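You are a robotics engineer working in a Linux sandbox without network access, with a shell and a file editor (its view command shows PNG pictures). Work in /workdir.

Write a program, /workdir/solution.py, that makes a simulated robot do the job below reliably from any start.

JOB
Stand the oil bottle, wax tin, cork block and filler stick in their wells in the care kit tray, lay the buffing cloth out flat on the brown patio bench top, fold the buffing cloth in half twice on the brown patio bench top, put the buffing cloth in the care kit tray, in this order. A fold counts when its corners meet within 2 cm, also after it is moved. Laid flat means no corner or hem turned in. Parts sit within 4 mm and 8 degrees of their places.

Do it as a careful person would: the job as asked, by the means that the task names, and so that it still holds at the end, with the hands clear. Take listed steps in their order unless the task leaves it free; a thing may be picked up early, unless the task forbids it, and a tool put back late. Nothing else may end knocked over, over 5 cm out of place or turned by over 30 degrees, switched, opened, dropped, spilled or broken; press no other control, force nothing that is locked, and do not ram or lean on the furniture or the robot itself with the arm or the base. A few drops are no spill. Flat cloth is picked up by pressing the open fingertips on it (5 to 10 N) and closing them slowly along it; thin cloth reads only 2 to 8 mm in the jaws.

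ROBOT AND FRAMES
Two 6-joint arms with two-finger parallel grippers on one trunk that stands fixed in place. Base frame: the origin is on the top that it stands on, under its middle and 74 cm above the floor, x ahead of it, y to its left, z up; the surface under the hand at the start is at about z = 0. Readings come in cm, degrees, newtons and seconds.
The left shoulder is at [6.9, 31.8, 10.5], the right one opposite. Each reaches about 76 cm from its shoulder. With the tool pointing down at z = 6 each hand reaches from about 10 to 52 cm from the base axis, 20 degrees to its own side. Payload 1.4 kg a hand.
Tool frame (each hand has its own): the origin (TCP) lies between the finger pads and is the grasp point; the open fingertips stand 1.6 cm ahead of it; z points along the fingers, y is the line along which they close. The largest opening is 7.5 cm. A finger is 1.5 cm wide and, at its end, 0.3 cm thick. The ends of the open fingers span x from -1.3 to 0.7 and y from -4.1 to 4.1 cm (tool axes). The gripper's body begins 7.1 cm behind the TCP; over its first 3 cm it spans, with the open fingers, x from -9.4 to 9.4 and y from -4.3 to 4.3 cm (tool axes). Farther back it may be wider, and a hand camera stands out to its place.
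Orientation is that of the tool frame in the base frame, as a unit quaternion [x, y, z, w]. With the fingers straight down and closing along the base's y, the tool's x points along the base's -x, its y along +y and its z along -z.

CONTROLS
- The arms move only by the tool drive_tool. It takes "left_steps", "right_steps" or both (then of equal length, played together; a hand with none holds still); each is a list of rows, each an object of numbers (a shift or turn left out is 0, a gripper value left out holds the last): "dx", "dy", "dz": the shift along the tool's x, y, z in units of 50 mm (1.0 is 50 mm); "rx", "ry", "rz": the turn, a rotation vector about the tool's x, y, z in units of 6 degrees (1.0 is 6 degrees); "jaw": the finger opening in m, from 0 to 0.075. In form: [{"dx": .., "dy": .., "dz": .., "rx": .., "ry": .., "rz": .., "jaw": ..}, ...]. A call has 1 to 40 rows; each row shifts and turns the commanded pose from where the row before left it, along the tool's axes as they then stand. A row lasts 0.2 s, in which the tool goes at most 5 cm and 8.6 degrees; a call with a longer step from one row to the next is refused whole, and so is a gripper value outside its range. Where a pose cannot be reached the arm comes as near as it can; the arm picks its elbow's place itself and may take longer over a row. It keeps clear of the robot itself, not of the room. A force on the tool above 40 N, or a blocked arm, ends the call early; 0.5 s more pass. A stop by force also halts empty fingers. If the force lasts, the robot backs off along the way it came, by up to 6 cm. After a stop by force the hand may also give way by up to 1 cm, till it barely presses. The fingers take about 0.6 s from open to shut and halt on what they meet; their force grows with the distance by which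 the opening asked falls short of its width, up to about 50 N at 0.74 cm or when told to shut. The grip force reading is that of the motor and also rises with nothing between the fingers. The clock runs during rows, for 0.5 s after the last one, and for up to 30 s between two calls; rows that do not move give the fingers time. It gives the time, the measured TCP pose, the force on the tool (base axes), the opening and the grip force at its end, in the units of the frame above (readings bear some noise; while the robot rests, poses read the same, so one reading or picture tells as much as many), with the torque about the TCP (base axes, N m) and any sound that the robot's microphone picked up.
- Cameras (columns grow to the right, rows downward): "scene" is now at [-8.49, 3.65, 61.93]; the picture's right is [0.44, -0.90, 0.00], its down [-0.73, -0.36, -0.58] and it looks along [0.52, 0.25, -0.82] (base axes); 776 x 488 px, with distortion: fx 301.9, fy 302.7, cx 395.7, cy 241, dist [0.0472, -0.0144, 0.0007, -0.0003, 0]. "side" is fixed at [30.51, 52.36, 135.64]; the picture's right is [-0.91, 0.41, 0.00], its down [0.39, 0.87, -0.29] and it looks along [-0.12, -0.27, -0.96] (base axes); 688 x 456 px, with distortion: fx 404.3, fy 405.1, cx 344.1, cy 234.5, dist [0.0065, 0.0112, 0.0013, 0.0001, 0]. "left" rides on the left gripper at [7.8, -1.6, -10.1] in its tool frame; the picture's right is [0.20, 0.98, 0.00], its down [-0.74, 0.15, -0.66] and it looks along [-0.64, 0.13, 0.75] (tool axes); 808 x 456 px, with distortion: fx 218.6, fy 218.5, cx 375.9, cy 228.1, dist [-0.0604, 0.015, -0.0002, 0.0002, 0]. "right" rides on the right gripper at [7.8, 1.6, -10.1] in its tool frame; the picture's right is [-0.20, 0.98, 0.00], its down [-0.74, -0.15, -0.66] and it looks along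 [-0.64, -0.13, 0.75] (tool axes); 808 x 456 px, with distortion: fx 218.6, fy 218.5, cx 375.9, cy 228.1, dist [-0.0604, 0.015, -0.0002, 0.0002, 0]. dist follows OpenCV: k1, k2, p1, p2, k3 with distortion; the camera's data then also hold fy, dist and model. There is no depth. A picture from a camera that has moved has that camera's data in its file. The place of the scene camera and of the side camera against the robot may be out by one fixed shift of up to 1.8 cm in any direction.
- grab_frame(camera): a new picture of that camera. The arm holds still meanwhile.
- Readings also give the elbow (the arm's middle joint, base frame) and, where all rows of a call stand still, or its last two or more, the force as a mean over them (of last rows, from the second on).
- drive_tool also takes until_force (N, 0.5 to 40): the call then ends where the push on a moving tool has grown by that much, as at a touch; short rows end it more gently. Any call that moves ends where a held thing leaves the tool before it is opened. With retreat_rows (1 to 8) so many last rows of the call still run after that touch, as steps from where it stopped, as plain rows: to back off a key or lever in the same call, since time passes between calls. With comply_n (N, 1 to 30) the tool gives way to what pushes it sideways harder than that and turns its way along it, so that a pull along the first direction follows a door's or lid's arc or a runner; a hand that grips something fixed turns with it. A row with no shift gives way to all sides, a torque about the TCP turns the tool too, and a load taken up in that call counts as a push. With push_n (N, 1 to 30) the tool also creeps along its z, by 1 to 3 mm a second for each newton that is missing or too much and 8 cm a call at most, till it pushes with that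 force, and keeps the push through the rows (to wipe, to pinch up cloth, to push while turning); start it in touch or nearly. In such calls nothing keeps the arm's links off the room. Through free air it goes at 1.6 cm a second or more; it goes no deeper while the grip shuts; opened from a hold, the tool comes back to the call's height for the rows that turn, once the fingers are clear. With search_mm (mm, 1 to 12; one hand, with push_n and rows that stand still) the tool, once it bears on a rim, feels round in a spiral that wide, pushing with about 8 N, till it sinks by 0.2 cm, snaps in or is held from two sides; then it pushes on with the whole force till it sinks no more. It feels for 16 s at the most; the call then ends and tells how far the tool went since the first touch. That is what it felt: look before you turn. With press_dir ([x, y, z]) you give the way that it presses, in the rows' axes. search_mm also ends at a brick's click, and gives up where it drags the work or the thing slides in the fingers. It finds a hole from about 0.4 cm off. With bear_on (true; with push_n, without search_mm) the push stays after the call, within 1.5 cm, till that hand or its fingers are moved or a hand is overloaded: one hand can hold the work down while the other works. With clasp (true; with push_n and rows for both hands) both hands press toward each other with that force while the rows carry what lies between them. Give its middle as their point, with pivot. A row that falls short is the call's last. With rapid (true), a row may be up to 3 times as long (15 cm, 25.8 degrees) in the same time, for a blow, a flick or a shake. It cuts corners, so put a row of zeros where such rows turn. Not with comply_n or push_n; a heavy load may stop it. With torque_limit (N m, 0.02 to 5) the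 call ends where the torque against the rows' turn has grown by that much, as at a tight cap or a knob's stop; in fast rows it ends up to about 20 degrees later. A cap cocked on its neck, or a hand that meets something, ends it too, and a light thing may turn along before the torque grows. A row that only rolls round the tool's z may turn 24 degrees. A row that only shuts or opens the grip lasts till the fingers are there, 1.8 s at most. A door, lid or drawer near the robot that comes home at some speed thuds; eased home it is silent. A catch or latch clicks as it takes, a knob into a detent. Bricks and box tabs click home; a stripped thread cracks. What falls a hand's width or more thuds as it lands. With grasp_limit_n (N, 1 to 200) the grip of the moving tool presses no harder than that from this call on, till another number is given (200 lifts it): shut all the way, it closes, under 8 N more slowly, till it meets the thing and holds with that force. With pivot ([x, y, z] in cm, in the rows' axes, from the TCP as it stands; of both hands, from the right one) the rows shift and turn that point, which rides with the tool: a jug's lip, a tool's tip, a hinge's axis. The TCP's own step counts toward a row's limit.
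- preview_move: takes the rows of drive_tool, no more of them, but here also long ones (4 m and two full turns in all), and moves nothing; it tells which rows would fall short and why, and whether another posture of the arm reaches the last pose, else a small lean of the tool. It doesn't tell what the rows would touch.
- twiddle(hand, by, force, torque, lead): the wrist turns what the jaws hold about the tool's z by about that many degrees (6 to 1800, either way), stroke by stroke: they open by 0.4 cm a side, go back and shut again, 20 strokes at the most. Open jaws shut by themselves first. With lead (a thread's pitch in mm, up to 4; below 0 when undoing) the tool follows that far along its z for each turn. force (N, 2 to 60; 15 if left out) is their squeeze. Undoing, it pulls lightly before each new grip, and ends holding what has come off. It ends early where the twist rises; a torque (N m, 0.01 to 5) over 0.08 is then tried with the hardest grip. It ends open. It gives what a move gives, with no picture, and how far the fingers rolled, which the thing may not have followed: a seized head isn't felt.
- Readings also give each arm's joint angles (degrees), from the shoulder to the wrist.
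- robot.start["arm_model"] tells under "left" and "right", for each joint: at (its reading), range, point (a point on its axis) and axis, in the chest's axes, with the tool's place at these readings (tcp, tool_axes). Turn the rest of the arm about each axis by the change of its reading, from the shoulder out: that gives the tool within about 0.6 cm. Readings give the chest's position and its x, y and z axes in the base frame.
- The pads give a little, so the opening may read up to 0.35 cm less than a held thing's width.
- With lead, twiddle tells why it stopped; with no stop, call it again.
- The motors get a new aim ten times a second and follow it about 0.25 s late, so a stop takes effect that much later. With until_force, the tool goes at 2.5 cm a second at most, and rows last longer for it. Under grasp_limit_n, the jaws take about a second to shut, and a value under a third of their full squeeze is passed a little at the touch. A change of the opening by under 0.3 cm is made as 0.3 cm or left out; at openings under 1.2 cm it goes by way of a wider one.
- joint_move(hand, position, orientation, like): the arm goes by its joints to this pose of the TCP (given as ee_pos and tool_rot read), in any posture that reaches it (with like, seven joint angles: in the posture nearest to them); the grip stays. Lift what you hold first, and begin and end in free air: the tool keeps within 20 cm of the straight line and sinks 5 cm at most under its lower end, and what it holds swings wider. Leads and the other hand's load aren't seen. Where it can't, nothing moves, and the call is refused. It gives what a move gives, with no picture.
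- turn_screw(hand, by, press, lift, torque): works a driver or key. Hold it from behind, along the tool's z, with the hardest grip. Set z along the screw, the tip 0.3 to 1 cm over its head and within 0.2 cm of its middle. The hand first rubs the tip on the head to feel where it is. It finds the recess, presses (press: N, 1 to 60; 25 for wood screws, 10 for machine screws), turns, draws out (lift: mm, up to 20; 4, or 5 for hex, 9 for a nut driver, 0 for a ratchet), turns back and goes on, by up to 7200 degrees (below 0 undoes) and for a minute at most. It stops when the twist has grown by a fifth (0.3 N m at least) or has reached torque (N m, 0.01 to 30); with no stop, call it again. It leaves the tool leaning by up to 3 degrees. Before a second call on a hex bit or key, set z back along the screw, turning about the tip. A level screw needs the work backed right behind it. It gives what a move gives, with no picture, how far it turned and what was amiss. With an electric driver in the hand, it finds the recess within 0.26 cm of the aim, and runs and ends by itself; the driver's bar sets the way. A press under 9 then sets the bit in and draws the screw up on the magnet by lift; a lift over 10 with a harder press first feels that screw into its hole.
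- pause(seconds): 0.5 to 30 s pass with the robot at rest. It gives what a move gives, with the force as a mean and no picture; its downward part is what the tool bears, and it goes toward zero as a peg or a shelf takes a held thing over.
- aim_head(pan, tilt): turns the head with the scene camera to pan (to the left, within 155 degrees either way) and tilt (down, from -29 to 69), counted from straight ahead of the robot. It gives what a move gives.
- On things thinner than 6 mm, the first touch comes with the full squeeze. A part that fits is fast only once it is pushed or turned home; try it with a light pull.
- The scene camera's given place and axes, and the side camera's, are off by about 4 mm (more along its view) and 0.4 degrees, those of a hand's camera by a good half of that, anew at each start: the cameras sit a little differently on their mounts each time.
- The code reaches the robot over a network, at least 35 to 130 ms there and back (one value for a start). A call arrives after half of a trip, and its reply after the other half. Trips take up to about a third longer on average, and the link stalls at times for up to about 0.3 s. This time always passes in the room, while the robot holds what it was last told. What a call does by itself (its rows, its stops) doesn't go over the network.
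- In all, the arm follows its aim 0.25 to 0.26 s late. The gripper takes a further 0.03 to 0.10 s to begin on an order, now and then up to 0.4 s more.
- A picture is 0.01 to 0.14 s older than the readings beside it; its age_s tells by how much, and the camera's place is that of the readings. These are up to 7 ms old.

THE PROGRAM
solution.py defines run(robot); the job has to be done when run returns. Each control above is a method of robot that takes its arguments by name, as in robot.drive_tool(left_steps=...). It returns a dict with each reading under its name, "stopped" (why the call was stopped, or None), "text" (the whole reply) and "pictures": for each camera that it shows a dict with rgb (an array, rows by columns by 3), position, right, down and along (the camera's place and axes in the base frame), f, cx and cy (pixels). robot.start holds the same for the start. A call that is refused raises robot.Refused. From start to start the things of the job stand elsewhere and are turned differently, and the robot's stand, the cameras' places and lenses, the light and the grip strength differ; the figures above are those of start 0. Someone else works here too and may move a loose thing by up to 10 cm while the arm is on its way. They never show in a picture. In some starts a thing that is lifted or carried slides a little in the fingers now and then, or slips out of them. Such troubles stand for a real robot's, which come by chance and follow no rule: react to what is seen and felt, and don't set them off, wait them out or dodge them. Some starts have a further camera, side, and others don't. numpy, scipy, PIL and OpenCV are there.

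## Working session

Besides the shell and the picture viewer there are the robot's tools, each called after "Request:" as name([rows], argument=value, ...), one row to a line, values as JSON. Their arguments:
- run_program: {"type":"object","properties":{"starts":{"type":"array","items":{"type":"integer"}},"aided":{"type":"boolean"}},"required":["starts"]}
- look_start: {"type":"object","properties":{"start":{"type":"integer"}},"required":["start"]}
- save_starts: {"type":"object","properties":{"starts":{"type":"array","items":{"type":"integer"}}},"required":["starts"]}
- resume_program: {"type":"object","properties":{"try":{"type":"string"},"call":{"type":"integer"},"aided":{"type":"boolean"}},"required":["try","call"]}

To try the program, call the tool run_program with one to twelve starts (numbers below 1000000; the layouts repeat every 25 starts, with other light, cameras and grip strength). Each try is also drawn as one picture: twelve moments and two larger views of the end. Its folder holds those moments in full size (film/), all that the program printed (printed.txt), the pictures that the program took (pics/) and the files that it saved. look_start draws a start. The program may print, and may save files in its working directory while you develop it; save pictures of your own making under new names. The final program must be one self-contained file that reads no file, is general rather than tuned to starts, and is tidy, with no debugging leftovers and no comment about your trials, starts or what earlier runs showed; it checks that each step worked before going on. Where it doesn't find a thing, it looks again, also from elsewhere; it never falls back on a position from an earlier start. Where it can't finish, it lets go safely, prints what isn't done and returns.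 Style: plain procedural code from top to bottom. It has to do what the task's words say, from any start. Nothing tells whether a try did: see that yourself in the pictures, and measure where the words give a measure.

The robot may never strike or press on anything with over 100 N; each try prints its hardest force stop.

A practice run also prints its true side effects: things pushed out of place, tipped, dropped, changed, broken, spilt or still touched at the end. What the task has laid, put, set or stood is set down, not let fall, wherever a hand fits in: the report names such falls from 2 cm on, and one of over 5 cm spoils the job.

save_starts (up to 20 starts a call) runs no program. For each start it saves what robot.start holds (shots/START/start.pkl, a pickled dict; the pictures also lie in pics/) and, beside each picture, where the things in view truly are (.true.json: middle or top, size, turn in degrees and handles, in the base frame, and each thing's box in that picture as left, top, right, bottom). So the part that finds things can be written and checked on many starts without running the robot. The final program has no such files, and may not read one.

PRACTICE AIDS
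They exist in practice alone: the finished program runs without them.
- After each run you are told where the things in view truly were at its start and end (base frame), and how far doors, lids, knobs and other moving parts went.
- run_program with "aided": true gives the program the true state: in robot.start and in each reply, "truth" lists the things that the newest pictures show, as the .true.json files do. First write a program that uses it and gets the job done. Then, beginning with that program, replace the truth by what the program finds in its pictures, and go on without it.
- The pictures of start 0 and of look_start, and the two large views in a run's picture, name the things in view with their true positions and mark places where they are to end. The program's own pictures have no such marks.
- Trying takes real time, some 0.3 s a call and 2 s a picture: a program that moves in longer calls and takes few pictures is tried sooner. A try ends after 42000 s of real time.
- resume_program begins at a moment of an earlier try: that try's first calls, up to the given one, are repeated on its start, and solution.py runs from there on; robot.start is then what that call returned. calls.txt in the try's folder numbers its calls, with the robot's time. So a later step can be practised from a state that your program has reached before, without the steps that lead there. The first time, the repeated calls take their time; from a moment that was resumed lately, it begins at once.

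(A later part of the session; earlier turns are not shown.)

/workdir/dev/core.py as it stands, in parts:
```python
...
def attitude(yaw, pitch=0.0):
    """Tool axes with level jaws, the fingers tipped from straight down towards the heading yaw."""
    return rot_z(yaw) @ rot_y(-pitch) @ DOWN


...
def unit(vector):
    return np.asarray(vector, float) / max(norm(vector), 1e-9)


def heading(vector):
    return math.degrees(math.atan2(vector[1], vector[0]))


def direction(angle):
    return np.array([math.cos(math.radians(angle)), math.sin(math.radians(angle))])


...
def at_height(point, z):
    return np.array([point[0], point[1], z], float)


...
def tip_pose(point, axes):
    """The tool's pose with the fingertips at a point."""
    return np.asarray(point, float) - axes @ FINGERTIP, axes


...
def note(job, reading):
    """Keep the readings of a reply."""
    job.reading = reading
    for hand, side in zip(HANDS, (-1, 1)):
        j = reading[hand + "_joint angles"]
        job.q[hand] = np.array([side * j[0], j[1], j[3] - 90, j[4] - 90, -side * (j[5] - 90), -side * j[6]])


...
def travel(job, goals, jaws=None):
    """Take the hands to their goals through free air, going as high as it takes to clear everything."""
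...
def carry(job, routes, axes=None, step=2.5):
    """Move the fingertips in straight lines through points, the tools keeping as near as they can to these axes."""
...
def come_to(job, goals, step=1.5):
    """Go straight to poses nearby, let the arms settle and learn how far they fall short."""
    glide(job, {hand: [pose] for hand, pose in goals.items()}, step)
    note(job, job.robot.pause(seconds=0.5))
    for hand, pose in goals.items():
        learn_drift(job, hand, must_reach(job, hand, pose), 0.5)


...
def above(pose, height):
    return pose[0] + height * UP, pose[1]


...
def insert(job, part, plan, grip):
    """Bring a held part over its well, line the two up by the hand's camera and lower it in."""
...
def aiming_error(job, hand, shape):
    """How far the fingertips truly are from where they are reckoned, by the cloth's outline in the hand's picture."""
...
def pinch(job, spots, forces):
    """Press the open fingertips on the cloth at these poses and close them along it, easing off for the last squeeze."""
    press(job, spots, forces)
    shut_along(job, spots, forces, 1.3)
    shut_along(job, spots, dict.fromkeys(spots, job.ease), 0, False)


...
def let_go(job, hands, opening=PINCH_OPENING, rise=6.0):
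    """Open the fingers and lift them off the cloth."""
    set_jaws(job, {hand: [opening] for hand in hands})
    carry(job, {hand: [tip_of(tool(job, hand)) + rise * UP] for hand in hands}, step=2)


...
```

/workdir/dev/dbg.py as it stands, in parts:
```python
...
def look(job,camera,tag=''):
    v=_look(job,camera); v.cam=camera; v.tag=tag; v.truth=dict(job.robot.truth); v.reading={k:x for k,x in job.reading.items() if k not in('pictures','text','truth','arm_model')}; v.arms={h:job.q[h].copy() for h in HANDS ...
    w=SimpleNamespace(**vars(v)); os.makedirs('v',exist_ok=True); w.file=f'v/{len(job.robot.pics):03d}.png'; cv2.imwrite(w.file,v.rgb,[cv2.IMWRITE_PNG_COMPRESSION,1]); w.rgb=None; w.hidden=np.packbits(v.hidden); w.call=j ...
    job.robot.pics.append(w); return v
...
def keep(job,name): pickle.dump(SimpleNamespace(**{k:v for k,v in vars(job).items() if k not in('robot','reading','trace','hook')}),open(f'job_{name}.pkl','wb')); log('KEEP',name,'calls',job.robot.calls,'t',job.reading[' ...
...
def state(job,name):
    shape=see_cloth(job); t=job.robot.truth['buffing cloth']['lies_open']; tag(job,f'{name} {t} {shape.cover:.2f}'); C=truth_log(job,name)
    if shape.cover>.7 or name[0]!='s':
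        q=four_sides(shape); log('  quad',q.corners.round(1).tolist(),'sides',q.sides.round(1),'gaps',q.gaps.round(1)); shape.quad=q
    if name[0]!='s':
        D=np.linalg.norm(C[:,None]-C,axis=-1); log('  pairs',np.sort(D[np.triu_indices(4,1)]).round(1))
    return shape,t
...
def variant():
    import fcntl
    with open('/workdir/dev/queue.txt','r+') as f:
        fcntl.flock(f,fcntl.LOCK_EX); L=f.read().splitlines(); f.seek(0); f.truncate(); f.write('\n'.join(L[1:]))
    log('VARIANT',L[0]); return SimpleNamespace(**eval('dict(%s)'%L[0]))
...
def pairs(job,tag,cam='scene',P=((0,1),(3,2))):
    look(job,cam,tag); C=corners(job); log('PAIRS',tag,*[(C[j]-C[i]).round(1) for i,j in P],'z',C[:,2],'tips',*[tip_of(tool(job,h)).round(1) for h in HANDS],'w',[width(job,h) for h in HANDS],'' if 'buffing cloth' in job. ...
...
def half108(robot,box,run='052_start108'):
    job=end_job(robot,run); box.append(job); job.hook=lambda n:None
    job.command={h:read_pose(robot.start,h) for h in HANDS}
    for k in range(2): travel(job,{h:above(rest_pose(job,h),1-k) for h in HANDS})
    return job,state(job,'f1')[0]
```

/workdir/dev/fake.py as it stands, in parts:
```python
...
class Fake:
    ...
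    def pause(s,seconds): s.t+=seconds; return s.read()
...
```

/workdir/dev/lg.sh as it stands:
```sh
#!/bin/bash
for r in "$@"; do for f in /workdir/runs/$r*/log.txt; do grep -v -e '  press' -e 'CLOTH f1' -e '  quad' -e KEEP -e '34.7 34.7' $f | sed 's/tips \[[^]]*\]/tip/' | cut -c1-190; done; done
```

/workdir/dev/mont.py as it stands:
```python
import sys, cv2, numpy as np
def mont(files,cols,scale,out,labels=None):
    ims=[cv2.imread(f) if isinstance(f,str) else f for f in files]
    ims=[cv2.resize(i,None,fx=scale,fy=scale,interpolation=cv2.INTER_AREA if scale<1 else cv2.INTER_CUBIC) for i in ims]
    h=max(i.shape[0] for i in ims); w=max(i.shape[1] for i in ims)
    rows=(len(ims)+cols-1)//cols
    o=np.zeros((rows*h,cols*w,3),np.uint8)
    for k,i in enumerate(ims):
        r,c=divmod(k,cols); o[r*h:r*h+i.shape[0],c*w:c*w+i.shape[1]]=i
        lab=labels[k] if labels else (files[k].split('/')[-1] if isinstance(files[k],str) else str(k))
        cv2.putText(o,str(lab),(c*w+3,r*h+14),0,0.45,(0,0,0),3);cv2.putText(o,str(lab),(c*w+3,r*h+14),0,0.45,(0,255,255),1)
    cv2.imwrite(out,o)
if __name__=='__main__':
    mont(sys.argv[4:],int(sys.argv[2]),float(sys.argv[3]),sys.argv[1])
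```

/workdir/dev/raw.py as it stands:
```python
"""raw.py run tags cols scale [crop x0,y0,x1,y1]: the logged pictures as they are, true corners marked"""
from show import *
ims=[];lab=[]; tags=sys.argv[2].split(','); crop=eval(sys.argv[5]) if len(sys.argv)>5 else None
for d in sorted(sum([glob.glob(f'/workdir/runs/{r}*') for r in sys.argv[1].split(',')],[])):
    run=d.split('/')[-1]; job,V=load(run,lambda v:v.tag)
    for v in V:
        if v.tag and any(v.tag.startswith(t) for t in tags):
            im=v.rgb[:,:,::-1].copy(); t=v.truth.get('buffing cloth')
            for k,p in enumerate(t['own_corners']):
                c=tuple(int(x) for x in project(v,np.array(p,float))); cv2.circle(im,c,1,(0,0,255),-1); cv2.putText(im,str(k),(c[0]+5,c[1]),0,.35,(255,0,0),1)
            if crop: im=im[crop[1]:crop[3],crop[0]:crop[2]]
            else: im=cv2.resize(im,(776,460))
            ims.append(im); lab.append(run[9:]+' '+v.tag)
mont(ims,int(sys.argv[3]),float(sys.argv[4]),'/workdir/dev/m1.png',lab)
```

```bash
cd /workdir; ls runs | tail -4; dev/lg.sh 065 066 067; cd dev; python3 show.py 065,066,067 f2,tent2,laid 3 1.2
```

```text
064_start108
065_start108
066_start108
067_start108
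VARIANT frac=.625,op=4.4,force=28.,ease=10,way=24,H=22,path=((.92,19),(.58,16),(.29,11.5),(0,5.5)),step=2.5
aim right [ 0.92  0.38 -0.27] [ 0.27 -0.14 -0.87] 51 0.3
STOPPED drive_tool stopped in row 2 (right hand): the held thing left the tool; the comma
  pinch right [ 34.9 -23.2] yaw 1 tilt 0 off [-0.1 -0.1 -0.2] w 0.35
PAIRS shut [0.5 1.5 0. ] [ 1.3 31.1  0.8] [ 0.4 31.3 -0.1] z [0.2 0.2 1.  0.1] tip [ 34.8 -23.3  -0.2] w [4.03, 0.35] 
PAIRS tent2 [0.4 2.5 0.1] [ 1.9 25.2  0.6] [ 1.  25.5 -0.1] z [0.2 0.3 0.8 0.1] tip [ 34.9 -23.3   6.6] w [4.03, 0.26] 
PAIRS hang [-0.5  0.9  2. ] [2.7 2.7 1.4] [ 0.5  4.7 -0.7] z [6.  8.  7.4 5.3] tip [ 36.  -39.6  21.5] w [4.03, 0.26] 
PAIRS laid [-3.4  0.6  0.4] [1.9 4.  0. ] [-2.2  0.6  0. ] z [0.1 0.5 0.1 0.1] tip [ 35.5 -15.7   5.3] w [4.03, 0.26] 
CLOTH f2  [[43.8, -28.6, 0.1], [40.4, -28.0, 0.5], [45.7, -24.7, 0.1], [41.6, -28.1, 0.1]] 0.27 t 589.8 calls 29
  pairs [1.3 2.3 3.5 4.3 5.3 6.3]
VARIANT frac=.56,op=4.4,force=28.,ease=10,way=24,H=22,path=((.92,19),(.58,16),(.29,11.5),(0,5.5)),step=2.5
aim right [ 1.    0.37 -0.23] [ 0.32 -0.12 -0.92] 52 0.3
STOPPED drive_tool stopped in row 7 (right hand): the held thing left the tool; the comma
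  pinch right [ 33.7 -23.2] yaw 1 tilt 0 off [-0.1 -0.2 -0.2] w 0.32
PAIRS shut [0.3 1.3 0.1] [ 1.8 32.   0.7] [ 0.8 32.3 -0.1] z [0.2 0.3 0.9 0.1] tip [ 33.5 -23.4  -0.2] w [4.03, 0.32] 
PAIRS tent2 [0.3 1.3 0. ] [ 2.3 26.7  0.7] [ 1.3 27.  -0.1] z [0.2 0.2 0.9 0.1] tip [ 33.5 -23.3   6.3] w [4.03, 0.29] 
PAIRS hang [ 1.2 -2.8  2. ] [1.6 1.8 1.4] [ 0.   2.4 -0.3] z [4.5 6.5 5.9 4.2] tip [ 34.9 -39.5  21.3] w [4.03, 0.29] 
PAIRS laid [-7.2 -0.4  0.4] [ 0.7  6.4 -0.4] [-1.4  1.1 -0.1] z [0.5 0.9 0.1 0.4] tip [ 34.2 -15.9   4.9] w [4.03, 0.29] 
CLOTH f2  [[40.5, -30.5, 0.8], [33.6, -30.8, 0.8], [41.3, -24.2, 0.1], [39.1, -29.5, 0.5]] 0.25 t 590.1 calls 30
  pairs [ 1.7  5.7  5.8  6.4  6.9 10.2]
VARIANT frac=.75,op=4.4,force=28.,ease=10,way=24,H=23,path=((.92,20),(.58,16),(.29,11.5),(0,5.5)),step=2.5
aim right [ 0.81  0.3  -0.3 ] [ 0.29 -0.1  -0.81] 50 0.4
STOPPED drive_tool stopped in row 7 (right hand): the held thing left the tool; the comma
  pinch right [ 37.1 -23.1] yaw 1 tilt 0 off [-0.1 -0.1 -0.2] w 0.35
PAIRS shut [0.5 1.3 0. ] [ 1.6 31.1  0.8] [ 0.7 31.3 -0.1] z [0.2 0.2 1.  0.1] tip [ 37.  -23.2  -0.2] w [4.03, 0.35] 
PAIRS tent2 [0.5 1.7 0.2] [ 1.8 25.3  0.8] [ 0.9 25.5 -0.1] z [0.2 0.4 1.  0.1] tip [ 36.9 -23.2   6.2] w [4.03, 0.32] 
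PAIRS hang [-0.4 -1.8  1.1] [2.3 0.8 2. ] [-0.1  0.8  0.1] z [ 8.3  9.4 10.3  8.4] tip [ 38.1 -39.4  22.2] w [4.03, 0.32] 
PAIRS laid [-0.2  1.1 -0.1] [ 2.7  3.  -0.9] [-0.3  0.6 -0.3] z [1.  0.9 0.1 0.7] tip [ 37.4 -15.8   4.8] w [4.03, 0.32] 
CLOTH f2  [[45.4, -28.3, 0.9], [45.3, -27.3, 0.9], [48.1, -25.3, 0.1], [45.1, -27.6, 0.6]] 0.27 t 590.3 calls 30
  pairs [0.5 0.8 1.  3.5 3.8 4.1]
```

View /workdir/dev/m1.png

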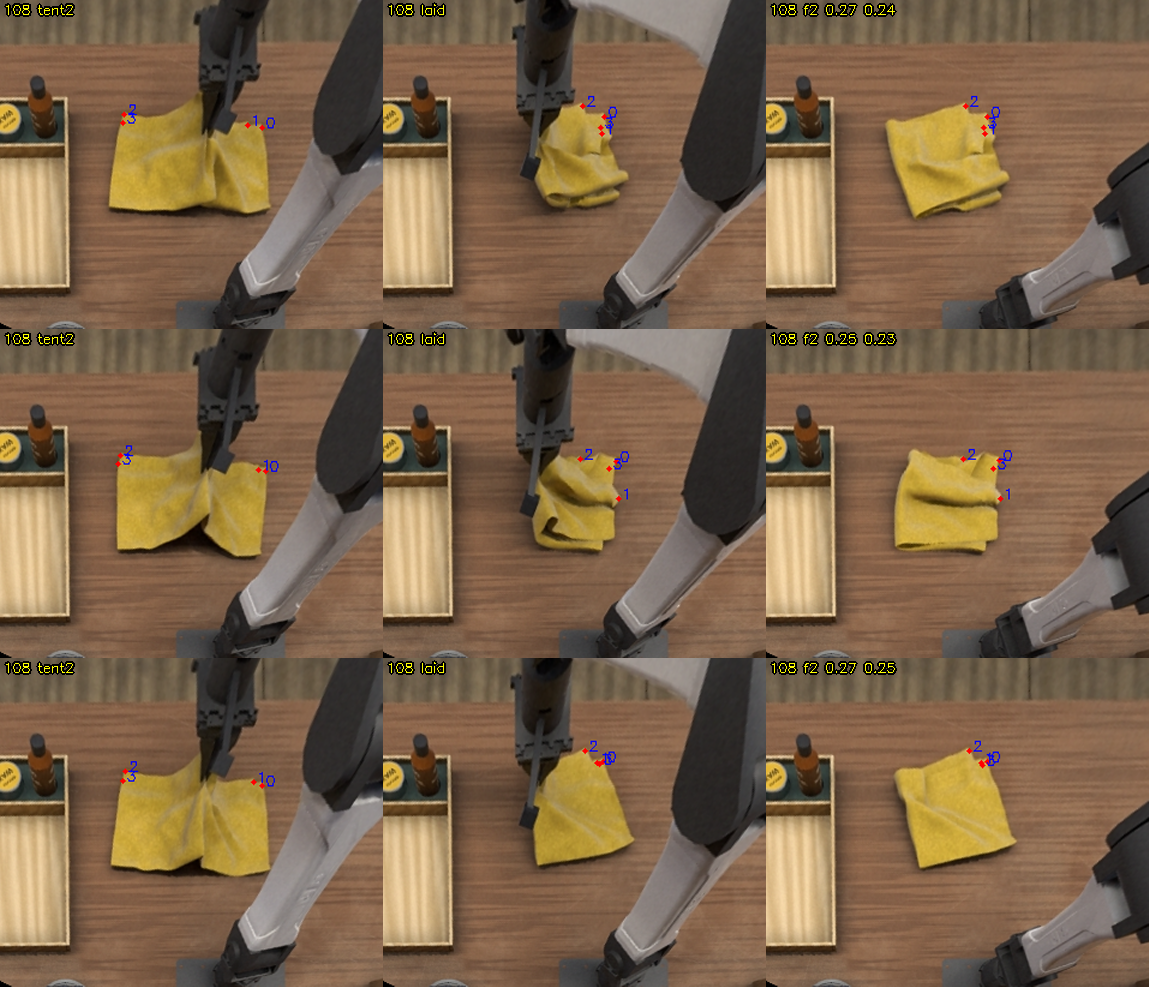

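```bash
cd /workdir
cat > solution.py <<'E'
import sys; sys.path.insert(0,'/workdir/dev')
from dbg import *
def grab(job,shape,spots,forces,opening=4.4,aim=True):
    travel(job,{h:above(p,4) for h,p in spots.items()},dict.fromkeys(spots,opening)); note(job,job.robot.pause(seconds=.5))
    err={h:aiming_error(job,h,shape) for h in spots}
    spots={h:(p[0]-err[h],p[1]) for h,p in spots.items()}
    come_to(job,{h:above(p,1.6) for h,p in spots.items()}); pinch(job,spots,forces); job.hook('shut'); return err
def fold2(job,shape,V):
    fl,nl,nr,fr=shape.quad.corners; C,O=(nl+nr)/2,(fl+fr)/2; out=unit(O-C); yaw=heading(out); h='right'
    M=C+V.frac*(O-C); R=attitude(yaw,0)
    e=grab(job,shape,{h:tip_pose(at_height(M,0),R)},{h:V.force},V.op)[h]
    way=V.way*direction(yaw+90)
    for k,(s,z) in enumerate(V.path):
        carry(job,{h:[at_height(M+s*way,z)-e]},step=V.step); job.hook('p%d'%k)
    let_go(job,[h])
@guarded
def run(robot,box):
    V=variant(); job,shape=half108(robot,box); job.ease=V.ease
    job.hook=lambda n:(pairs(job,n,P=((0,1),(0,2),(0,3))),look(job,'right','r'))
    fold2(job,shape,V); shape,t=state(job,'f2'); keep(job,'quarter')
E
cat > dev/queue.txt <<'E'
frac=.5,op=4.4,force=28.,ease=10,way=-1,path=((0,6),(10,6),(20,6),(28,6),(34,5)),step=2.5
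frac=.5,op=4.4,force=28.,ease=10,way=-1,path=((0,7),(8,11),(16,11),(24,9),(31,5)),step=2.5
E
```

```text
(no output)
```

Request:
resume_program(try="052_start108", call=272, aided=true)

```text
start 108: the program ran to its end; ended at 588 s after 35 calls; force stops 0; side effects: none; picture: runs/068_start108/film.png
truly, at the start (base frame, cm): worktop oil bottle middle [42.6, 29.3, 5.2], turned 31.0 degrees; wax tin middle [42.1, -13.8, 1.9], turned 126.0 degrees; cork block middle [50.9, 5.6, 1.9], turned 99.0 degrees; filler stick middle [49.2, 17.9, 3.4], turned 178.0 degrees; buffing cloth middle [1.6, 58.6, 2.2], its own corners [[14.3, 62.4, 0.4], [2.4, 64.9, 0.1], [-9.1, 63.7, 0.1], [-3.6, 49.6, 0.1]], 21% lying open; brown patio bench top top [22.0, -20.0, 0.0], turned -90.0 degrees; care kit tray top [23.6, 12.0, 0.6], turned -90.0 degrees; care kit tray middle [27.5, 12.0, 1.8], turned 90.0 degrees
truly, at the end (base frame, cm): worktop oil bottle middle [39.5, 3.4, 5.8], turned -77.0 degrees; wax tin middle [39.6, 9.8, 2.5], turned 128.0 degrees; cork block middle [39.6, 17.0, 2.5], turned -90.0 degrees; filler stick middle [39.7, 21.9, 4.0], turned -169.0 degrees; buffing cloth middle [31.9, -52.8, 0.8], its own corners [[39.8, -57.9, 0.1], [40.4, -57.1, 0.3], [39.8, -41.8, 0.9], [38.9, -41.5, 0.1]], 26% lying open; brown patio bench top top [22.0, -20.0, 0.0], turned -90.0 degrees; care kit tray top [23.5, 12.0, 0.6], turned -90.0 degrees; care kit carton middle [-0.5, -66.0, 5.5], turned 96.0 degrees
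```

Request:
resume_program(try="052_start108", call=272, aided=true)

```text
start 108: the program ran to its end; ended at 587 s after 35 calls; force stops 0; side effects: none; picture: runs/069_start108/film.png
truly, at the start (base frame, cm): worktop oil bottle middle [42.6, 29.3, 5.2], turned 31.0 degrees; wax tin middle [42.1, -13.8, 1.9], turned 126.0 degrees; cork block middle [50.9, 5.6, 1.9], turned 99.0 degrees; filler stick middle [49.2, 17.9, 3.4], turned 178.0 degrees; buffing cloth middle [1.6, 58.6, 2.2], its own corners [[14.3, 62.4, 0.4], [2.4, 64.9, 0.1], [-9.1, 63.7, 0.1], [-3.6, 49.6, 0.1]], 21% lying open; brown patio bench top top [22.0, -20.0, 0.0], turned -90.0 degrees; care kit tray top [23.6, 12.0, 0.6], turned -90.0 degrees; care kit tray middle [27.5, 12.0, 1.8], turned 90.0 degrees
truly, at the end (base frame, cm): worktop oil bottle middle [39.5, 3.4, 5.8], turned -77.0 degrees; wax tin middle [39.6, 9.8, 2.5], turned 128.0 degrees; cork block middle [39.6, 17.0, 2.5], turned -90.0 degrees; filler stick middle [39.7, 21.9, 4.0], turned -169.0 degrees; buffing cloth middle [31.6, -48.7, 0.8], its own corners [[39.7, -48.3, 0.1], [40.3, -47.6, 0.2], [39.3, -38.6, 0.8], [38.4, -38.3, 0.1]], 26% lying open; brown patio bench top top [22.0, -20.0, 0.0], turned -90.0 degrees; care kit tray top [23.5, 12.0, 0.6], turned -90.0 degrees; care kit carton middle [-0.5, -66.0, 5.5], turned 96.0 degrees
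```

```bash
cd /workdir; dev/lg.sh 068 069; cd dev; python3 raw.py 068,069 r,f2 4 0.6
```

```text
VARIANT frac=.5,op=4.4,force=28.,ease=10,way=-1,path=((0,6),(10,6),(20,6),(28,6),(34,5)),step=2.5
aim right [ 1.01  0.36 -0.19] [ 0.37 -0.1  -0.87] 58 0.3
STOPPED drive_tool stopped in row 7 (right hand): the held thing left the tool; the comma
  pinch right [ 32.6 -23.3] yaw 1 tilt 0 off [-0.1 -0.1 -0.2] w 0.35
PAIRS shut [0.6 0.8 0. ] [ 1.6 32.1  0.7] [ 0.8 32.5 -0.1] z [0.2 0.2 0.9 0.1] tip [ 32.5 -23.3  -0.2] w [4.03, 0.35] 
PAIRS p0 [0.6 0.9 0. ] [ 2.1 28.5  0.7] [ 1.2 28.9 -0.1] z [0.2 0.2 0.9 0.1] tip [ 32.5 -23.3   5.4] w [4.03, 0.29] 
PAIRS p1 [0.6 0.9 0. ] [ 1.  19.3  0.7] [ 0.1 19.7 -0.1] z [0.2 0.2 0.9 0.1] tip [ 32.4 -33.2   5.5] w [4.03, 0.29] 
PAIRS p2 [0.6 0.9 0.1] [ 0.7 16.1  0.7] [-0.2 16.5 -0.1] z [0.2 0.3 0.9 0.1] tip [ 32.7 -43.1   5.5] w [4.03, 0.29] 
PAIRS p3 [0.6 0.9 0.1] [ 0.5 16.2  0.7] [-0.3 16.5 -0.1] z [0.2 0.3 0.9 0.1] tip [ 32.9 -51.1   5.6] w [4.03, 0.29] 
PAIRS p4 [0.6 0.8 0.2] [ 0.  16.   0.8] [-0.9 16.4  0. ] z [0.1 0.3 0.9 0.1] tip [ 33.  -57.1   4.7] w [4.03, 0.29] 
CLOTH f2  [[39.8, -57.9, 0.1], [40.4, -57.1, 0.3], [39.8, -41.8, 0.9], [38.9, -41.5, 0.1]] 0.26 t 587.8 calls 35
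  pairs [ 1.   1.2 15.3 15.7 16.1 16.4]
VARIANT frac=.5,op=4.4,force=28.,ease=10,way=-1,path=((0,7),(8,11),(16,11),(24,9),(31,5)),step=2.5
aim right [ 1.01  0.36 -0.19] [ 0.37 -0.1  -0.87] 58 0.3
STOPPED drive_tool stopped in row 7 (right hand): the held thing left the tool; the comma
  pinch right [ 32.6 -23.3] yaw 1 tilt 0 off [-0.1 -0.1 -0.2] w 0.35
PAIRS shut [0.6 0.8 0. ] [ 1.6 32.1  0.7] [ 0.8 32.5 -0.1] z [0.2 0.2 0.9 0.1] tip [ 32.5 -23.3  -0.2] w [4.03, 0.35] 
PAIRS p0 [0.6 0.9 0. ] [ 2.  27.3  0.7] [ 1.2 27.8 -0.1] z [0.2 0.2 0.9 0.1] tip [ 32.4 -23.4   6.3] w [4.03, 0.29] 
PAIRS p1 [0.6 0.9 0. ] [ 1.4 16.   0.5] [ 0.6 16.4 -0.1] z [0.2 0.2 0.7 0.1] tip [ 32.6 -31.2  10.5] w [4.03, 0.29] 
PAIRS p2 [0.5 0.7 0.1] [ 0.4 10.8  0.4] [-0.4 11.  -0.1] z [0.2 0.3 0.6 0.1] tip [ 32.7 -39.1  10.5] w [4.03, 0.29] 
PAIRS p3 [0.6 0.6 0.2] [ 0.2 10.2  0.7] [-0.7 10.4  0. ] z [0.1 0.3 0.8 0.1] tip [ 32.8 -47.1   8.5] w [4.03, 0.29] 
PAIRS p4 [0.6 0.7 0.2] [-0.4  9.9  0.7] [-1.3 10.1  0. ] z [0.1 0.3 0.8 0.1] tip [ 32.9 -54.    4.6] w [4.03, 0.29] 
CLOTH f2  [[39.7, -48.3, 0.1], [40.3, -47.6, 0.2], [39.3, -38.6, 0.8], [38.4, -38.3, 0.1]] 0.26 t 587.3 calls 35
  pairs [ 0.9  1.2  9.1  9.5  9.7 10.1]
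```

View /workdir/dev/m1.png

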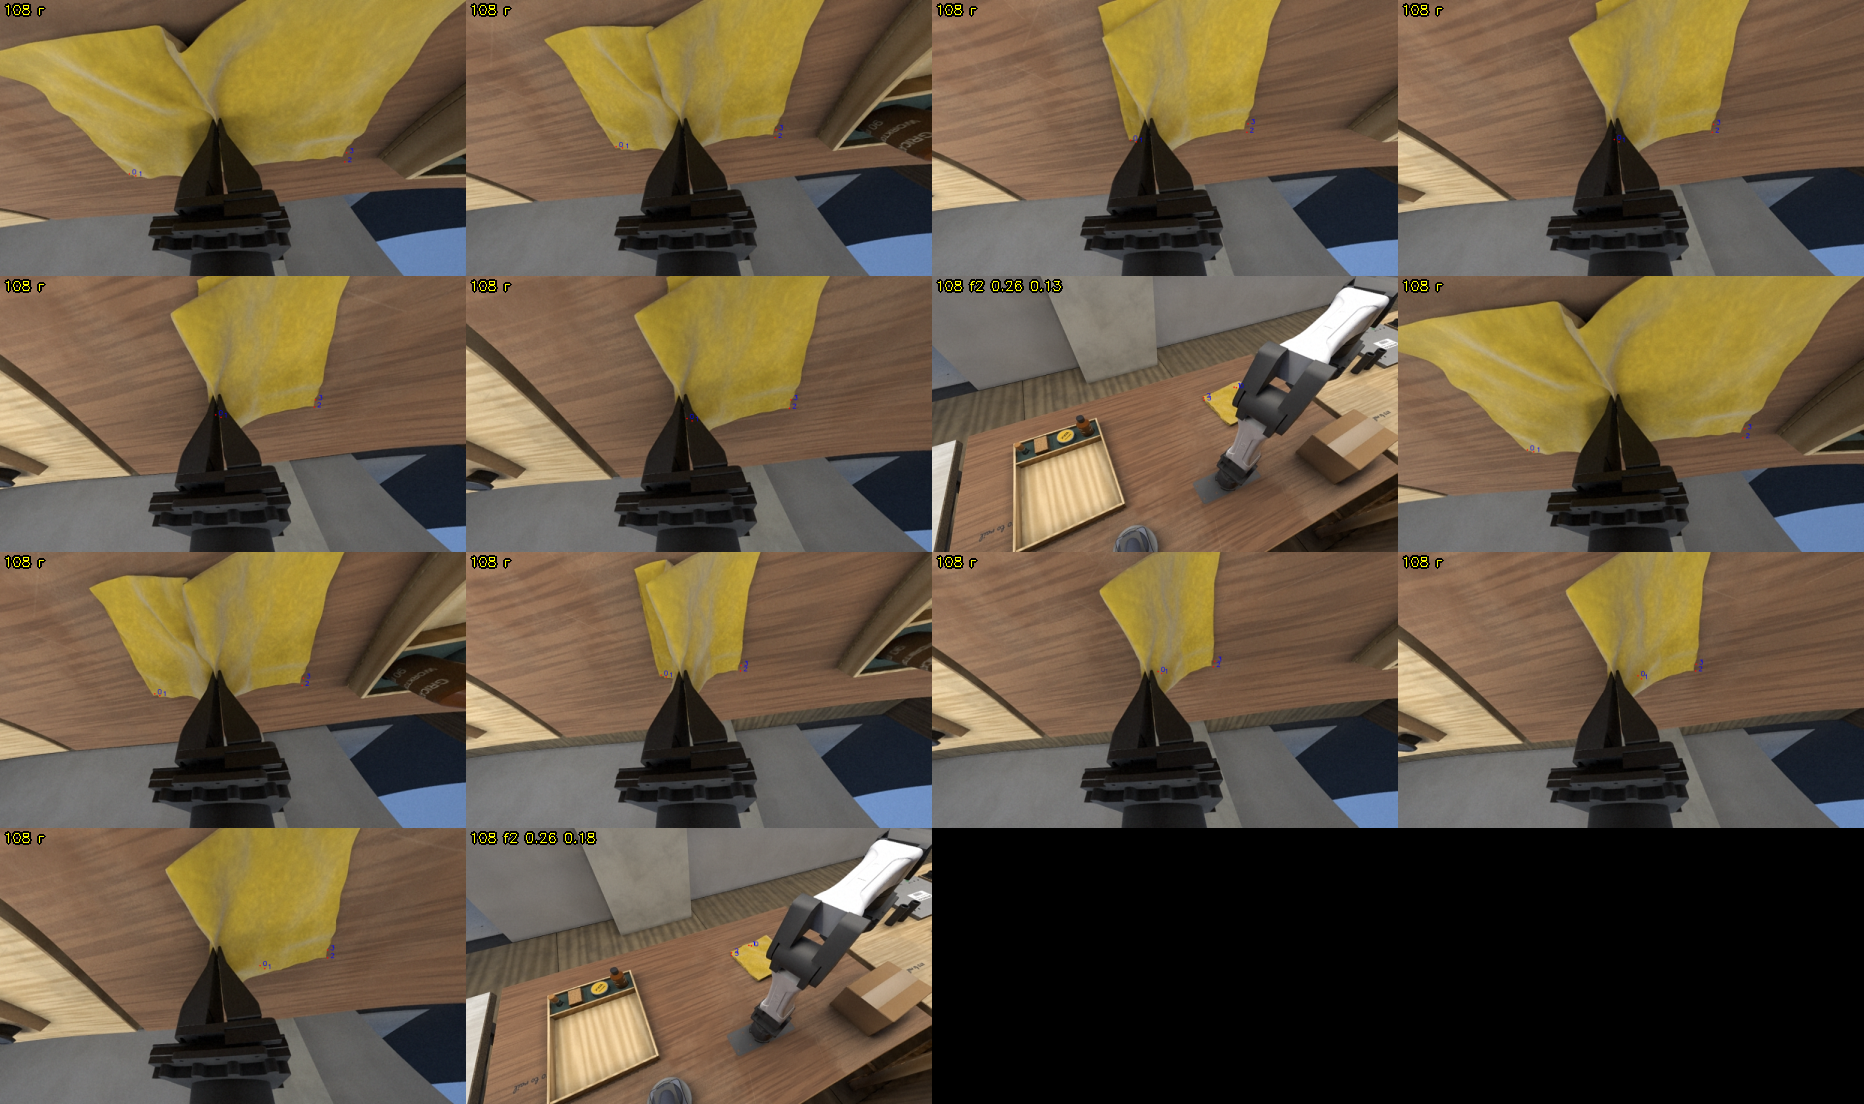

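```bash
cd /workdir
cat > dev/queue.txt <<'E'
frac=.5,op=4.4,force=28.,ease=10,way=1,path=((-3,8),(-12,16),(-6,16),(0,13),(6,9),(10,5.5)),step=2.5
frac=.56,op=4.4,force=28.,ease=10,way=1,path=((-3,8),(-12,17.5),(-6,16.5),(0,13),(6,9),(10,5.5)),step=2.5
E
```

```text
(no output)
```

Request:
resume_program(try="052_start108", call=272, aided=true)

```text
start 108: the program ran to its end; ended at 590 s after 38 calls; force stops 0; side effects: none; picture: runs/070_start108/film.png
truly, at the start (base frame, cm): worktop oil bottle middle [42.6, 29.3, 5.2], turned 31.0 degrees; wax tin middle [42.1, -13.8, 1.9], turned 126.0 degrees; cork block middle [50.9, 5.6, 1.9], turned 99.0 degrees; filler stick middle [49.2, 17.9, 3.4], turned 178.0 degrees; buffing cloth middle [1.6, 58.6, 2.2], its own corners [[14.3, 62.4, 0.4], [2.4, 64.9, 0.1], [-9.1, 63.7, 0.1], [-3.6, 49.6, 0.1]], 21% lying open; brown patio bench top top [22.0, -20.0, 0.0], turned -90.0 degrees; care kit tray top [23.6, 12.0, 0.6], turned -90.0 degrees; care kit tray middle [27.5, 12.0, 1.8], turned 90.0 degrees
truly, at the end (base frame, cm): worktop oil bottle middle [39.5, 3.4, 5.8], turned -77.0 degrees; wax tin middle [39.6, 9.8, 2.5], turned 128.0 degrees; cork block middle [39.6, 17.0, 2.5], turned -90.0 degrees; filler stick middle [39.7, 21.9, 4.0], turned -169.0 degrees; buffing cloth middle [33.0, -18.6, 0.7], its own corners [[41.7, -26.5, 0.6], [39.5, -27.0, 0.3], [44.2, -23.2, 0.1], [41.9, -25.5, 0.7]], 27% lying open; brown patio bench top top [22.0, -20.0, 0.0], turned -90.0 degrees; care kit tray top [23.5, 12.0, 0.6], turned -90.0 degrees; care kit carton middle [-0.5, -66.0, 5.5], turned 96.0 degrees
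```

Request:
resume_program(try="052_start108", call=272, aided=true)

```text
start 108: the program ran to its end; ended at 591 s after 38 calls; force stops 0; side effects: none; picture: runs/071_start108/film.png
truly, at the start (base frame, cm): worktop oil bottle middle [42.6, 29.3, 5.2], turned 31.0 degrees; wax tin middle [42.1, -13.8, 1.9], turned 126.0 degrees; cork block middle [50.9, 5.6, 1.9], turned 99.0 degrees; filler stick middle [49.2, 17.9, 3.4], turned 178.0 degrees; buffing cloth middle [1.6, 58.6, 2.2], its own corners [[14.3, 62.4, 0.4], [2.4, 64.9, 0.1], [-9.1, 63.7, 0.1], [-3.6, 49.6, 0.1]], 21% lying open; brown patio bench top top [22.0, -20.0, 0.0], turned -90.0 degrees; care kit tray top [23.6, 12.0, 0.6], turned -90.0 degrees; care kit tray middle [27.5, 12.0, 1.8], turned 90.0 degrees
truly, at the end (base frame, cm): worktop oil bottle middle [39.5, 3.4, 5.8], turned -77.0 degrees; wax tin middle [39.6, 9.8, 2.5], turned 128.0 degrees; cork block middle [39.6, 17.0, 2.5], turned -90.0 degrees; filler stick middle [39.7, 21.9, 4.0], turned -169.0 degrees; buffing cloth middle [32.4, -17.8, 0.6], its own corners [[40.2, -27.3, 0.6], [40.8, -26.3, 0.8], [42.1, -23.8, 0.1], [40.5, -25.6, 0.5]], 26% lying open; brown patio bench top top [22.0, -20.0, 0.0], turned -90.0 degrees; care kit tray top [23.5, 12.0, 0.6], turned -90.0 degrees; care kit carton middle [-0.5, -66.0, 5.5], turned 96.0 degrees
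```

```bash
cd /workdir; dev/lg.sh 070 071; cd dev; python3 raw.py 070,071 p1,p2,p3,f2 4 1.3 200,100,560,340
```

```text
VARIANT frac=.5,op=4.4,force=28.,ease=10,way=1,path=((-3,8),(-12,16),(-6,16),(0,13),(6,9),(10,5.5)),step=2.5
aim right [ 1.01  0.41 -0.17] [ 0.33 -0.09 -0.98] 58 0.3
STOPPED drive_tool stopped in row 7 (right hand): the held thing left the tool; the comma
  pinch right [ 32.6 -23.3] yaw 1 tilt 0 off [-0.1 -0.1 -0.2] w 0.35
PAIRS shut [0.8 0.4 0. ] [ 1.6 31.1  0.8] [ 0.6 31.3 -0.1] z [0.2 0.2 1.  0.1] tip [ 32.5 -23.4  -0.2] w [4.03, 0.35] 
PAIRS p0 [0.3 0.8 0. ] [ 3.3 21.5  0.7] [ 2.4 21.8 -0.1] z [0.2 0.2 0.9 0.1] tip [ 32.4 -26.3   7.4] w [4.03, 0.32] 
PAIRS p1 [-1.6 -1.6  0.3] [1.  1.6 0.8] [0.4 0.9 0.4] z [1.8 2.1 2.6 2.2] tip [ 32.6 -35.2  15.6] w [4.03, 0.32] 
PAIRS p2 [-1.6 -1.9  0.3] [0.6 1.1 0.5] [0.  0.6 0.1] z [2.  2.3 2.5 2.1] tip [ 32.5 -29.3  15.7] w [4.03, 0.32] 
PAIRS p3 [-3.3 -0.9 -0.6] [ 0.9  4.4 -0.5] [-0.8  2.6 -0.5] z [0.7 0.1 0.2 0.2] tip [ 32.4 -23.4  12.5] w [4.03, 0.32] 
PAIRS p4 [-2.6 -1.3 -0.6] [ 2.2  3.4 -0.6] [ 0.1  1.1 -0.1] z [0.7 0.1 0.1 0.6] tip [ 32.2 -17.5   8.5] w [4.03, 0.32] 
PAIRS p5 [-2.8 -0.4 -0.4] [ 2.4  3.3 -0.6] [0.1 1.1 0.1] z [0.7 0.3 0.1 0.8] tip [ 32.1 -13.5   4.9] w [4.03, 0.32] 
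CLOTH f2  [[41.7, -26.5, 0.6], [39.5, -27.0, 0.3], [44.2, -23.2, 0.1], [41.9, -25.5, 0.7]] 0.27 t 590.2 calls 38
  pairs [1.  2.3 2.9 3.3 4.2 6. ]
VARIANT frac=.56,op=4.4,force=28.,ease=10,way=1,path=((-3,8),(-12,17.5),(-6,16.5),(0,13),(6,9),(10,5.5)),step=2.5
aim right [ 0.98  0.39 -0.21] [ 0.32 -0.12 -0.97] 51 0.4
STOPPED drive_tool stopped in row 7 (right hand): the held thing left the tool; the comma
  pinch right [ 33.7 -23.3] yaw 1 tilt 0 off [-0.  -0.1 -0.2] w 0.32
PAIRS shut [0.4 1.3 0.1] [ 1.9 31.8  0.8] [ 1.  32.  -0.1] z [0.2 0.3 1.  0.1] tip [ 33.7 -23.3  -0.2] w [4.03, 0.32] 
PAIRS p0 [0.3 1.3 0. ] [ 2.4 23.1  0.7] [ 1.5 23.4 -0.1] z [0.2 0.2 0.9 0.1] tip [ 33.6 -26.2   7.5] w [4.03, 0.32] 
PAIRS p1 [ 0.9 -0.6  1.2] [1.1 0.8 1.1] [-0.1  0.9  0.1] z [1.6 2.8 2.7 1.7] tip [ 33.6 -35.1  17.1] w [4.03, 0.32] 
PAIRS p2 [ 0.6 -1.1  1.2] [1.2 1.4 1. ] [-0.1  1.   0. ] z [0.7 1.9 1.7 0.7] tip [ 33.7 -29.2  16. ] w [4.03, 0.32] 
PAIRS p3 [-0.8 -1.4  0. ] [1.  4.6 0. ] [-0.1  2.3  0.3] z [0.1 0.1 0.1 0.4] tip [ 33.5 -23.3  12.5] w [4.03, 0.32] 
PAIRS p4 [0.5 0.8 0.2] [ 1.6  3.9 -0.1] [0.2 1.7 0. ] z [0.2 0.4 0.1 0.2] tip [ 33.3 -17.4   8.5] w [4.03, 0.32] 
PAIRS p5 [0.5 1.  0.2] [ 1.9  3.5 -0.6] [ 0.3  1.7 -0.1] z [0.7 0.9 0.1 0.6] tip [ 33.3 -13.4   5.1] w [4.03, 0.32] 
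CLOTH f2  [[40.2, -27.3, 0.6], [40.8, -26.3, 0.8], [42.1, -23.8, 0.1], [40.5, -25.6, 0.5]] 0.26 t 590.5 calls 38
  pairs [0.8 1.2 1.7 2.4 2.9 4. ]
```

View /workdir/dev/m1.png

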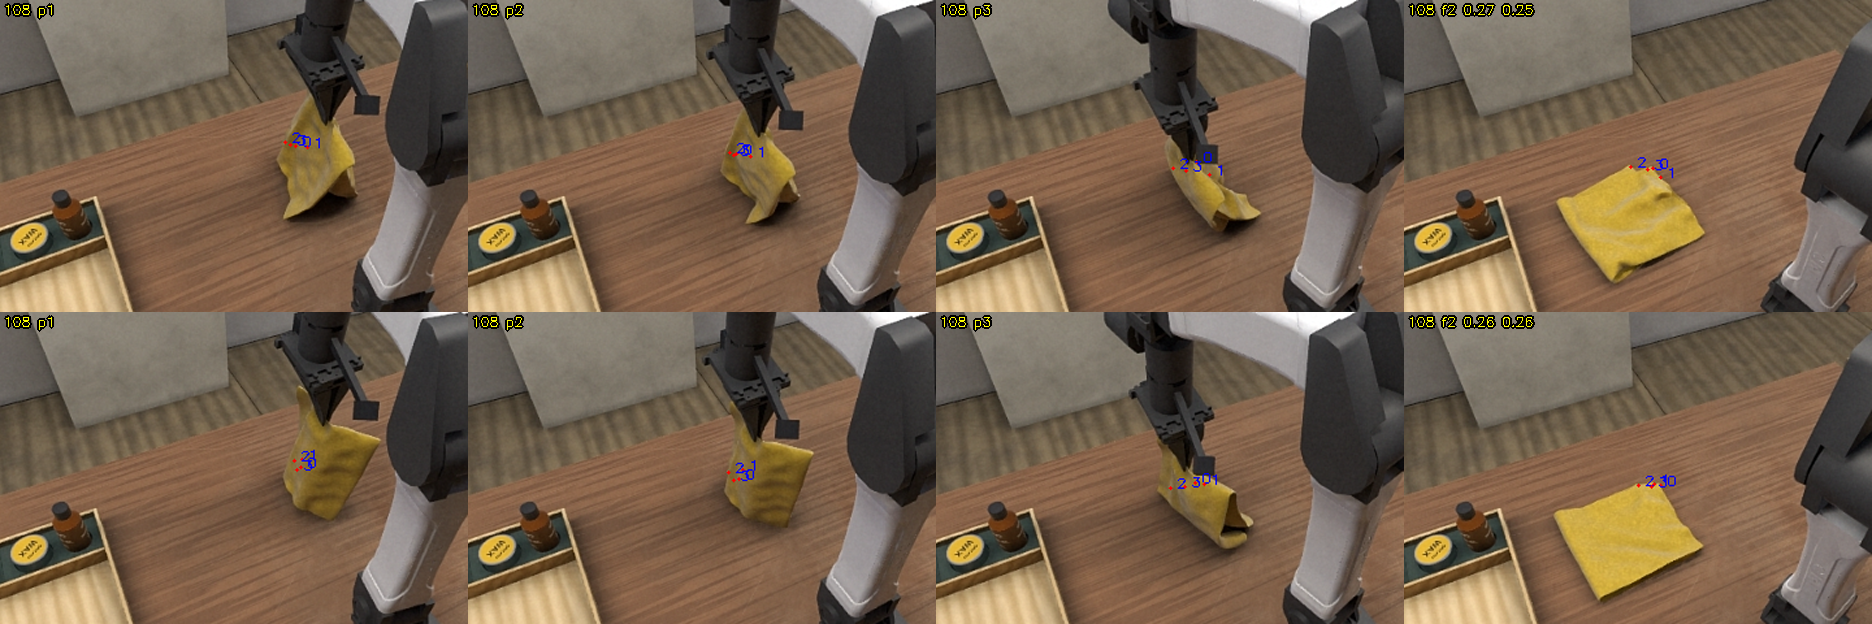

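```bash
cd /workdir; sed -i "s/for k,(s,z) in enumerate(V.path):/for k,(s,z,t) in enumerate(V.path):/; s/carry(job,{h:\[at_height(M+s\*way,z)-e\]},step=V.step)/carry(job,{h:[at_height(M+s*way,z)-e]},{h:rot(at_height(out,0)*-t*V.way)@R},step=V.step)/" solution.py; grep -n "carry" solution.py
cat > dev/queue.txt <<'E'
frac=.56,op=4.4,force=28.,ease=10,way=1,path=((-3,8,0),(-12,17.5,0),(-6,16.5,15),(0,13,40),(6,8,60),(12,4,70)),step=2.5
frac=.56,op=4.4,force=28.,ease=10,way=1,path=((-3,8,0),(-14,17.5,0),(-8,17,50),(0,14,75),(6,9,80),(12,4.5,80)),step=2.5
E
```

```text
14:        carry(job,{h:[at_height(M+s*way,z)-e]},{h:rot(at_height(out,0)*-t*V.way)@R},step=V.step); job.hook('p%d'%k)
```

Request:
resume_program(try="052_start108", call=272, aided=true)

```text
start 108: the program ran to its end; ended at 591 s after 37 calls; force stops 0; side effects: none; picture: runs/072_start108/film.png
truly, at the start (base frame, cm): worktop oil bottle middle [42.6, 29.3, 5.2], turned 31.0 degrees; wax tin middle [42.1, -13.8, 1.9], turned 126.0 degrees; cork block middle [50.9, 5.6, 1.9], turned 99.0 degrees; filler stick middle [49.2, 17.9, 3.4], turned 178.0 degrees; buffing cloth middle [1.6, 58.6, 2.2], its own corners [[14.3, 62.4, 0.4], [2.4, 64.9, 0.1], [-9.1, 63.7, 0.1], [-3.6, 49.6, 0.1]], 21% lying open; brown patio bench top top [22.0, -20.0, 0.0], turned -90.0 degrees; care kit tray top [23.6, 12.0, 0.6], turned -90.0 degrees; care kit tray middle [27.5, 12.0, 1.8], turned 90.0 degrees
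truly, at the end (base frame, cm): worktop oil bottle middle [39.5, 3.4, 5.8], turned -77.0 degrees; wax tin middle [39.6, 9.8, 2.5], turned 128.0 degrees; cork block middle [39.6, 17.0, 2.5], turned -90.0 degrees; filler stick middle [39.7, 21.9, 4.0], turned -169.0 degrees; buffing cloth middle [35.0, -16.9, 0.6], its own corners [[46.0, -21.6, 1.4], [43.6, -22.6, 1.1], [47.0, -18.7, 0.1], [44.5, -21.5, 0.1]], 27% lying open; brown patio bench top top [22.0, -20.0, 0.0], turned -90.0 degrees; care kit tray top [23.5, 12.0, 0.6], turned -90.0 degrees; care kit carton middle [-0.5, -66.0, 5.5], turned 96.0 degrees
```

Request:
resume_program(try="052_start108", call=272, aided=true)

```text
start 108: the program ran to its end; ended at 592 s after 38 calls; force stops 0; side effects: none; picture: runs/073_start108/film.png
truly, at the start (base frame, cm): worktop oil bottle middle [42.6, 29.3, 5.2], turned 31.0 degrees; wax tin middle [42.1, -13.8, 1.9], turned 126.0 degrees; cork block middle [50.9, 5.6, 1.9], turned 99.0 degrees; filler stick middle [49.2, 17.9, 3.4], turned 178.0 degrees; buffing cloth middle [1.6, 58.6, 2.2], its own corners [[14.3, 62.4, 0.4], [2.4, 64.9, 0.1], [-9.1, 63.7, 0.1], [-3.6, 49.6, 0.1]], 21% lying open; brown patio bench top top [22.0, -20.0, 0.0], turned -90.0 degrees; care kit tray top [23.6, 12.0, 0.6], turned -90.0 degrees; care kit tray middle [27.5, 12.0, 1.8], turned 90.0 degrees
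truly, at the end (base frame, cm): worktop oil bottle middle [39.5, 3.4, 5.8], turned -77.0 degrees; wax tin middle [39.6, 9.8, 2.5], turned 128.0 degrees; cork block middle [39.6, 17.0, 2.5], turned -90.0 degrees; filler stick middle [39.7, 21.9, 4.0], turned -169.0 degrees; buffing cloth middle [32.5, -17.6, 0.7], its own corners [[38.9, -27.7, 0.1], [41.0, -25.0, 0.5], [42.4, -23.8, 0.1], [40.7, -25.8, 0.7]], 27% lying open; brown patio bench top top [22.0, -20.0, 0.0], turned -90.0 degrees; care kit tray top [23.5, 12.0, 0.6], turned -90.0 degrees; care kit carton middle [-0.5, -66.0, 5.5], turned 96.0 degrees
```

```bash
cd /workdir; dev/lg.sh 072 073; cd dev; python3 raw.py 072,073 p1,p3,p5,f2 4 1.3 200,100,560,340
```

```text
VARIANT frac=.56,op=4.4,force=28.,ease=10,way=1,path=((-3,8,0),(-12,17.5,0),(-6,16.5,15),(0,13,40),(6,8,60),(12,4,70)),step=2.5
aim right [ 1.04  0.36 -0.25] [ 0.38 -0.08 -0.67] 52 0.3
STOPPED drive_tool stopped in row 2 (right hand): the held thing left the tool; the comma
  pinch right [ 33.6 -23.2] yaw 1 tilt 0 off [-0.  -0.1 -0.2] w 0.41
PAIRS shut [0.7 0.5 0. ] [ 1.4 31.1  0.8] [ 0.4 31.3 -0.1] z [0.2 0.2 1.  0.1] tip [ 33.6 -23.3  -0.2] w [4.03, 0.41] 
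PAIRS p0 [0.2 1.3 0. ] [ 3.2 20.9  0.6] [ 2.3 21.2 -0.1] z [0.2 0.2 0.8 0.1] tip [ 33.7 -26.3   7.6] w [4.03, 0.29] 
PAIRS p1 [ 0.  -0.1  0.6] [0.8 1.1 0.9] [0.1 0.7 0.3] z [4.1 4.7 5.  4.4] tip [ 33.7 -35.3  17.2] w [4.03, 0.32] 
PAIRS p2 [-0.3 -0.1  0.7] [1.2 1.7 0.9] [0.1 1.5 0.1] z [2.8 3.5 3.7 2.9] tip [ 33.7 -29.2  16.1] w [4.03, 0.29] 
PAIRS p3 [-2.5 -1.  -0.2] [ 0.2  5.2 -0.5] [-1.1  2.1 -0.4] z [0.6 0.4 0.1 0.2] tip [ 33.3 -23.1  12.7] w [4.03, 0.29] 
PAIRS p4 [-2.8 -1.  -0.5] [ 1.   4.  -0.8] [-1.8  1.  -0.8] z [0.9 0.4 0.1 0.1] tip [ 33.3 -17.4   7.6] w [4.03, 0.29] 
PAIRS p5 [-2.5 -1.  -0.4] [ 1.   2.8 -1.4] [-1.5  0.  -1.4] z [1.5 1.1 0.1 0.1] tip [ 33.2 -11.3   3.7] w [4.03, 0.29] 
CLOTH f2  [[46.0, -21.6, 1.4], [43.6, -22.6, 1.1], [47.0, -18.7, 0.1], [44.5, -21.5, 0.1]] 0.27 t 590.4 calls 37
  pairs [1.7 2.  2.6 3.3 3.8 5.3]
VARIANT frac=.56,op=4.4,force=28.,ease=10,way=1,path=((-3,8,0),(-14,17.5,0),(-8,17,50),(0,14,75),(6,9,80),(12,4.5,80)),step=2.5
aim right [ 0.98  0.39 -0.21] [ 0.32 -0.12 -0.97] 51 0.4
STOPPED drive_tool stopped in row 7 (right hand): the held thing left the tool; the comma
  pinch right [ 33.7 -23.3] yaw 1 tilt 0 off [-0.1 -0.1 -0.2] w 0.32
PAIRS shut [0.4 1.4 0. ] [ 1.8 31.9  0.7] [ 0.9 32.1 -0.1] z [0.2 0.2 0.9 0.1] tip [ 33.5 -23.4  -0.2] w [4.03, 0.32] 
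PAIRS p0 [0.4 1.4 0.1] [ 1.6 24.4  0.7] [ 0.7 24.6 -0.1] z [0.2 0.3 0.9 0.1] tip [ 33.5 -26.2   7.3] w [4.03, 0.29] 
PAIRS p1 [ 0.7 -1.4  1.2] [2.1 3.1 1.6] [1.1 2.7 1. ] z [0.1 1.3 1.7 1.1] tip [ 33.6 -37.2  16.9] w [4.03, 0.29] 
PAIRS p2 [0.9 0.2 0.7] [2.2 6.  0.5] [1.3 1.  0.6] z [0.1 0.8 0.6 0.7] tip [ 33.5 -31.1  16.2] w [4.03, 0.29] 
PAIRS p3 [0.7 0.1 0. ] [2.8 5.4 0. ] [1.4 2.3 0.6] z [0.1 0.1 0.1 0.7] tip [ 33.2 -23.5  13.2] w [4.03, 0.29] 
PAIRS p4 [1.3 0.6 0.5] [3.3 4.6 0. ] [1.7 2.2 0.6] z [0.1 0.6 0.1 0.7] tip [ 33.3 -17.6   8.5] w [4.03, 0.29] 
PAIRS p5 [2.1 2.2 0.5] [3.4 4.  0. ] [1.8 2.  0.5] z [0.1 0.6 0.1 0.6] tip [ 33.3 -11.7   4.2] w [4.03, 0.29] 
CLOTH f2  [[38.9, -27.7, 0.1], [41.0, -25.0, 0.5], [42.4, -23.8, 0.1], [40.7, -25.8, 0.7]] 0.27 t 592.0 calls 38
  pairs [0.9 1.9 2.7 2.7 3.4 5.2]
```

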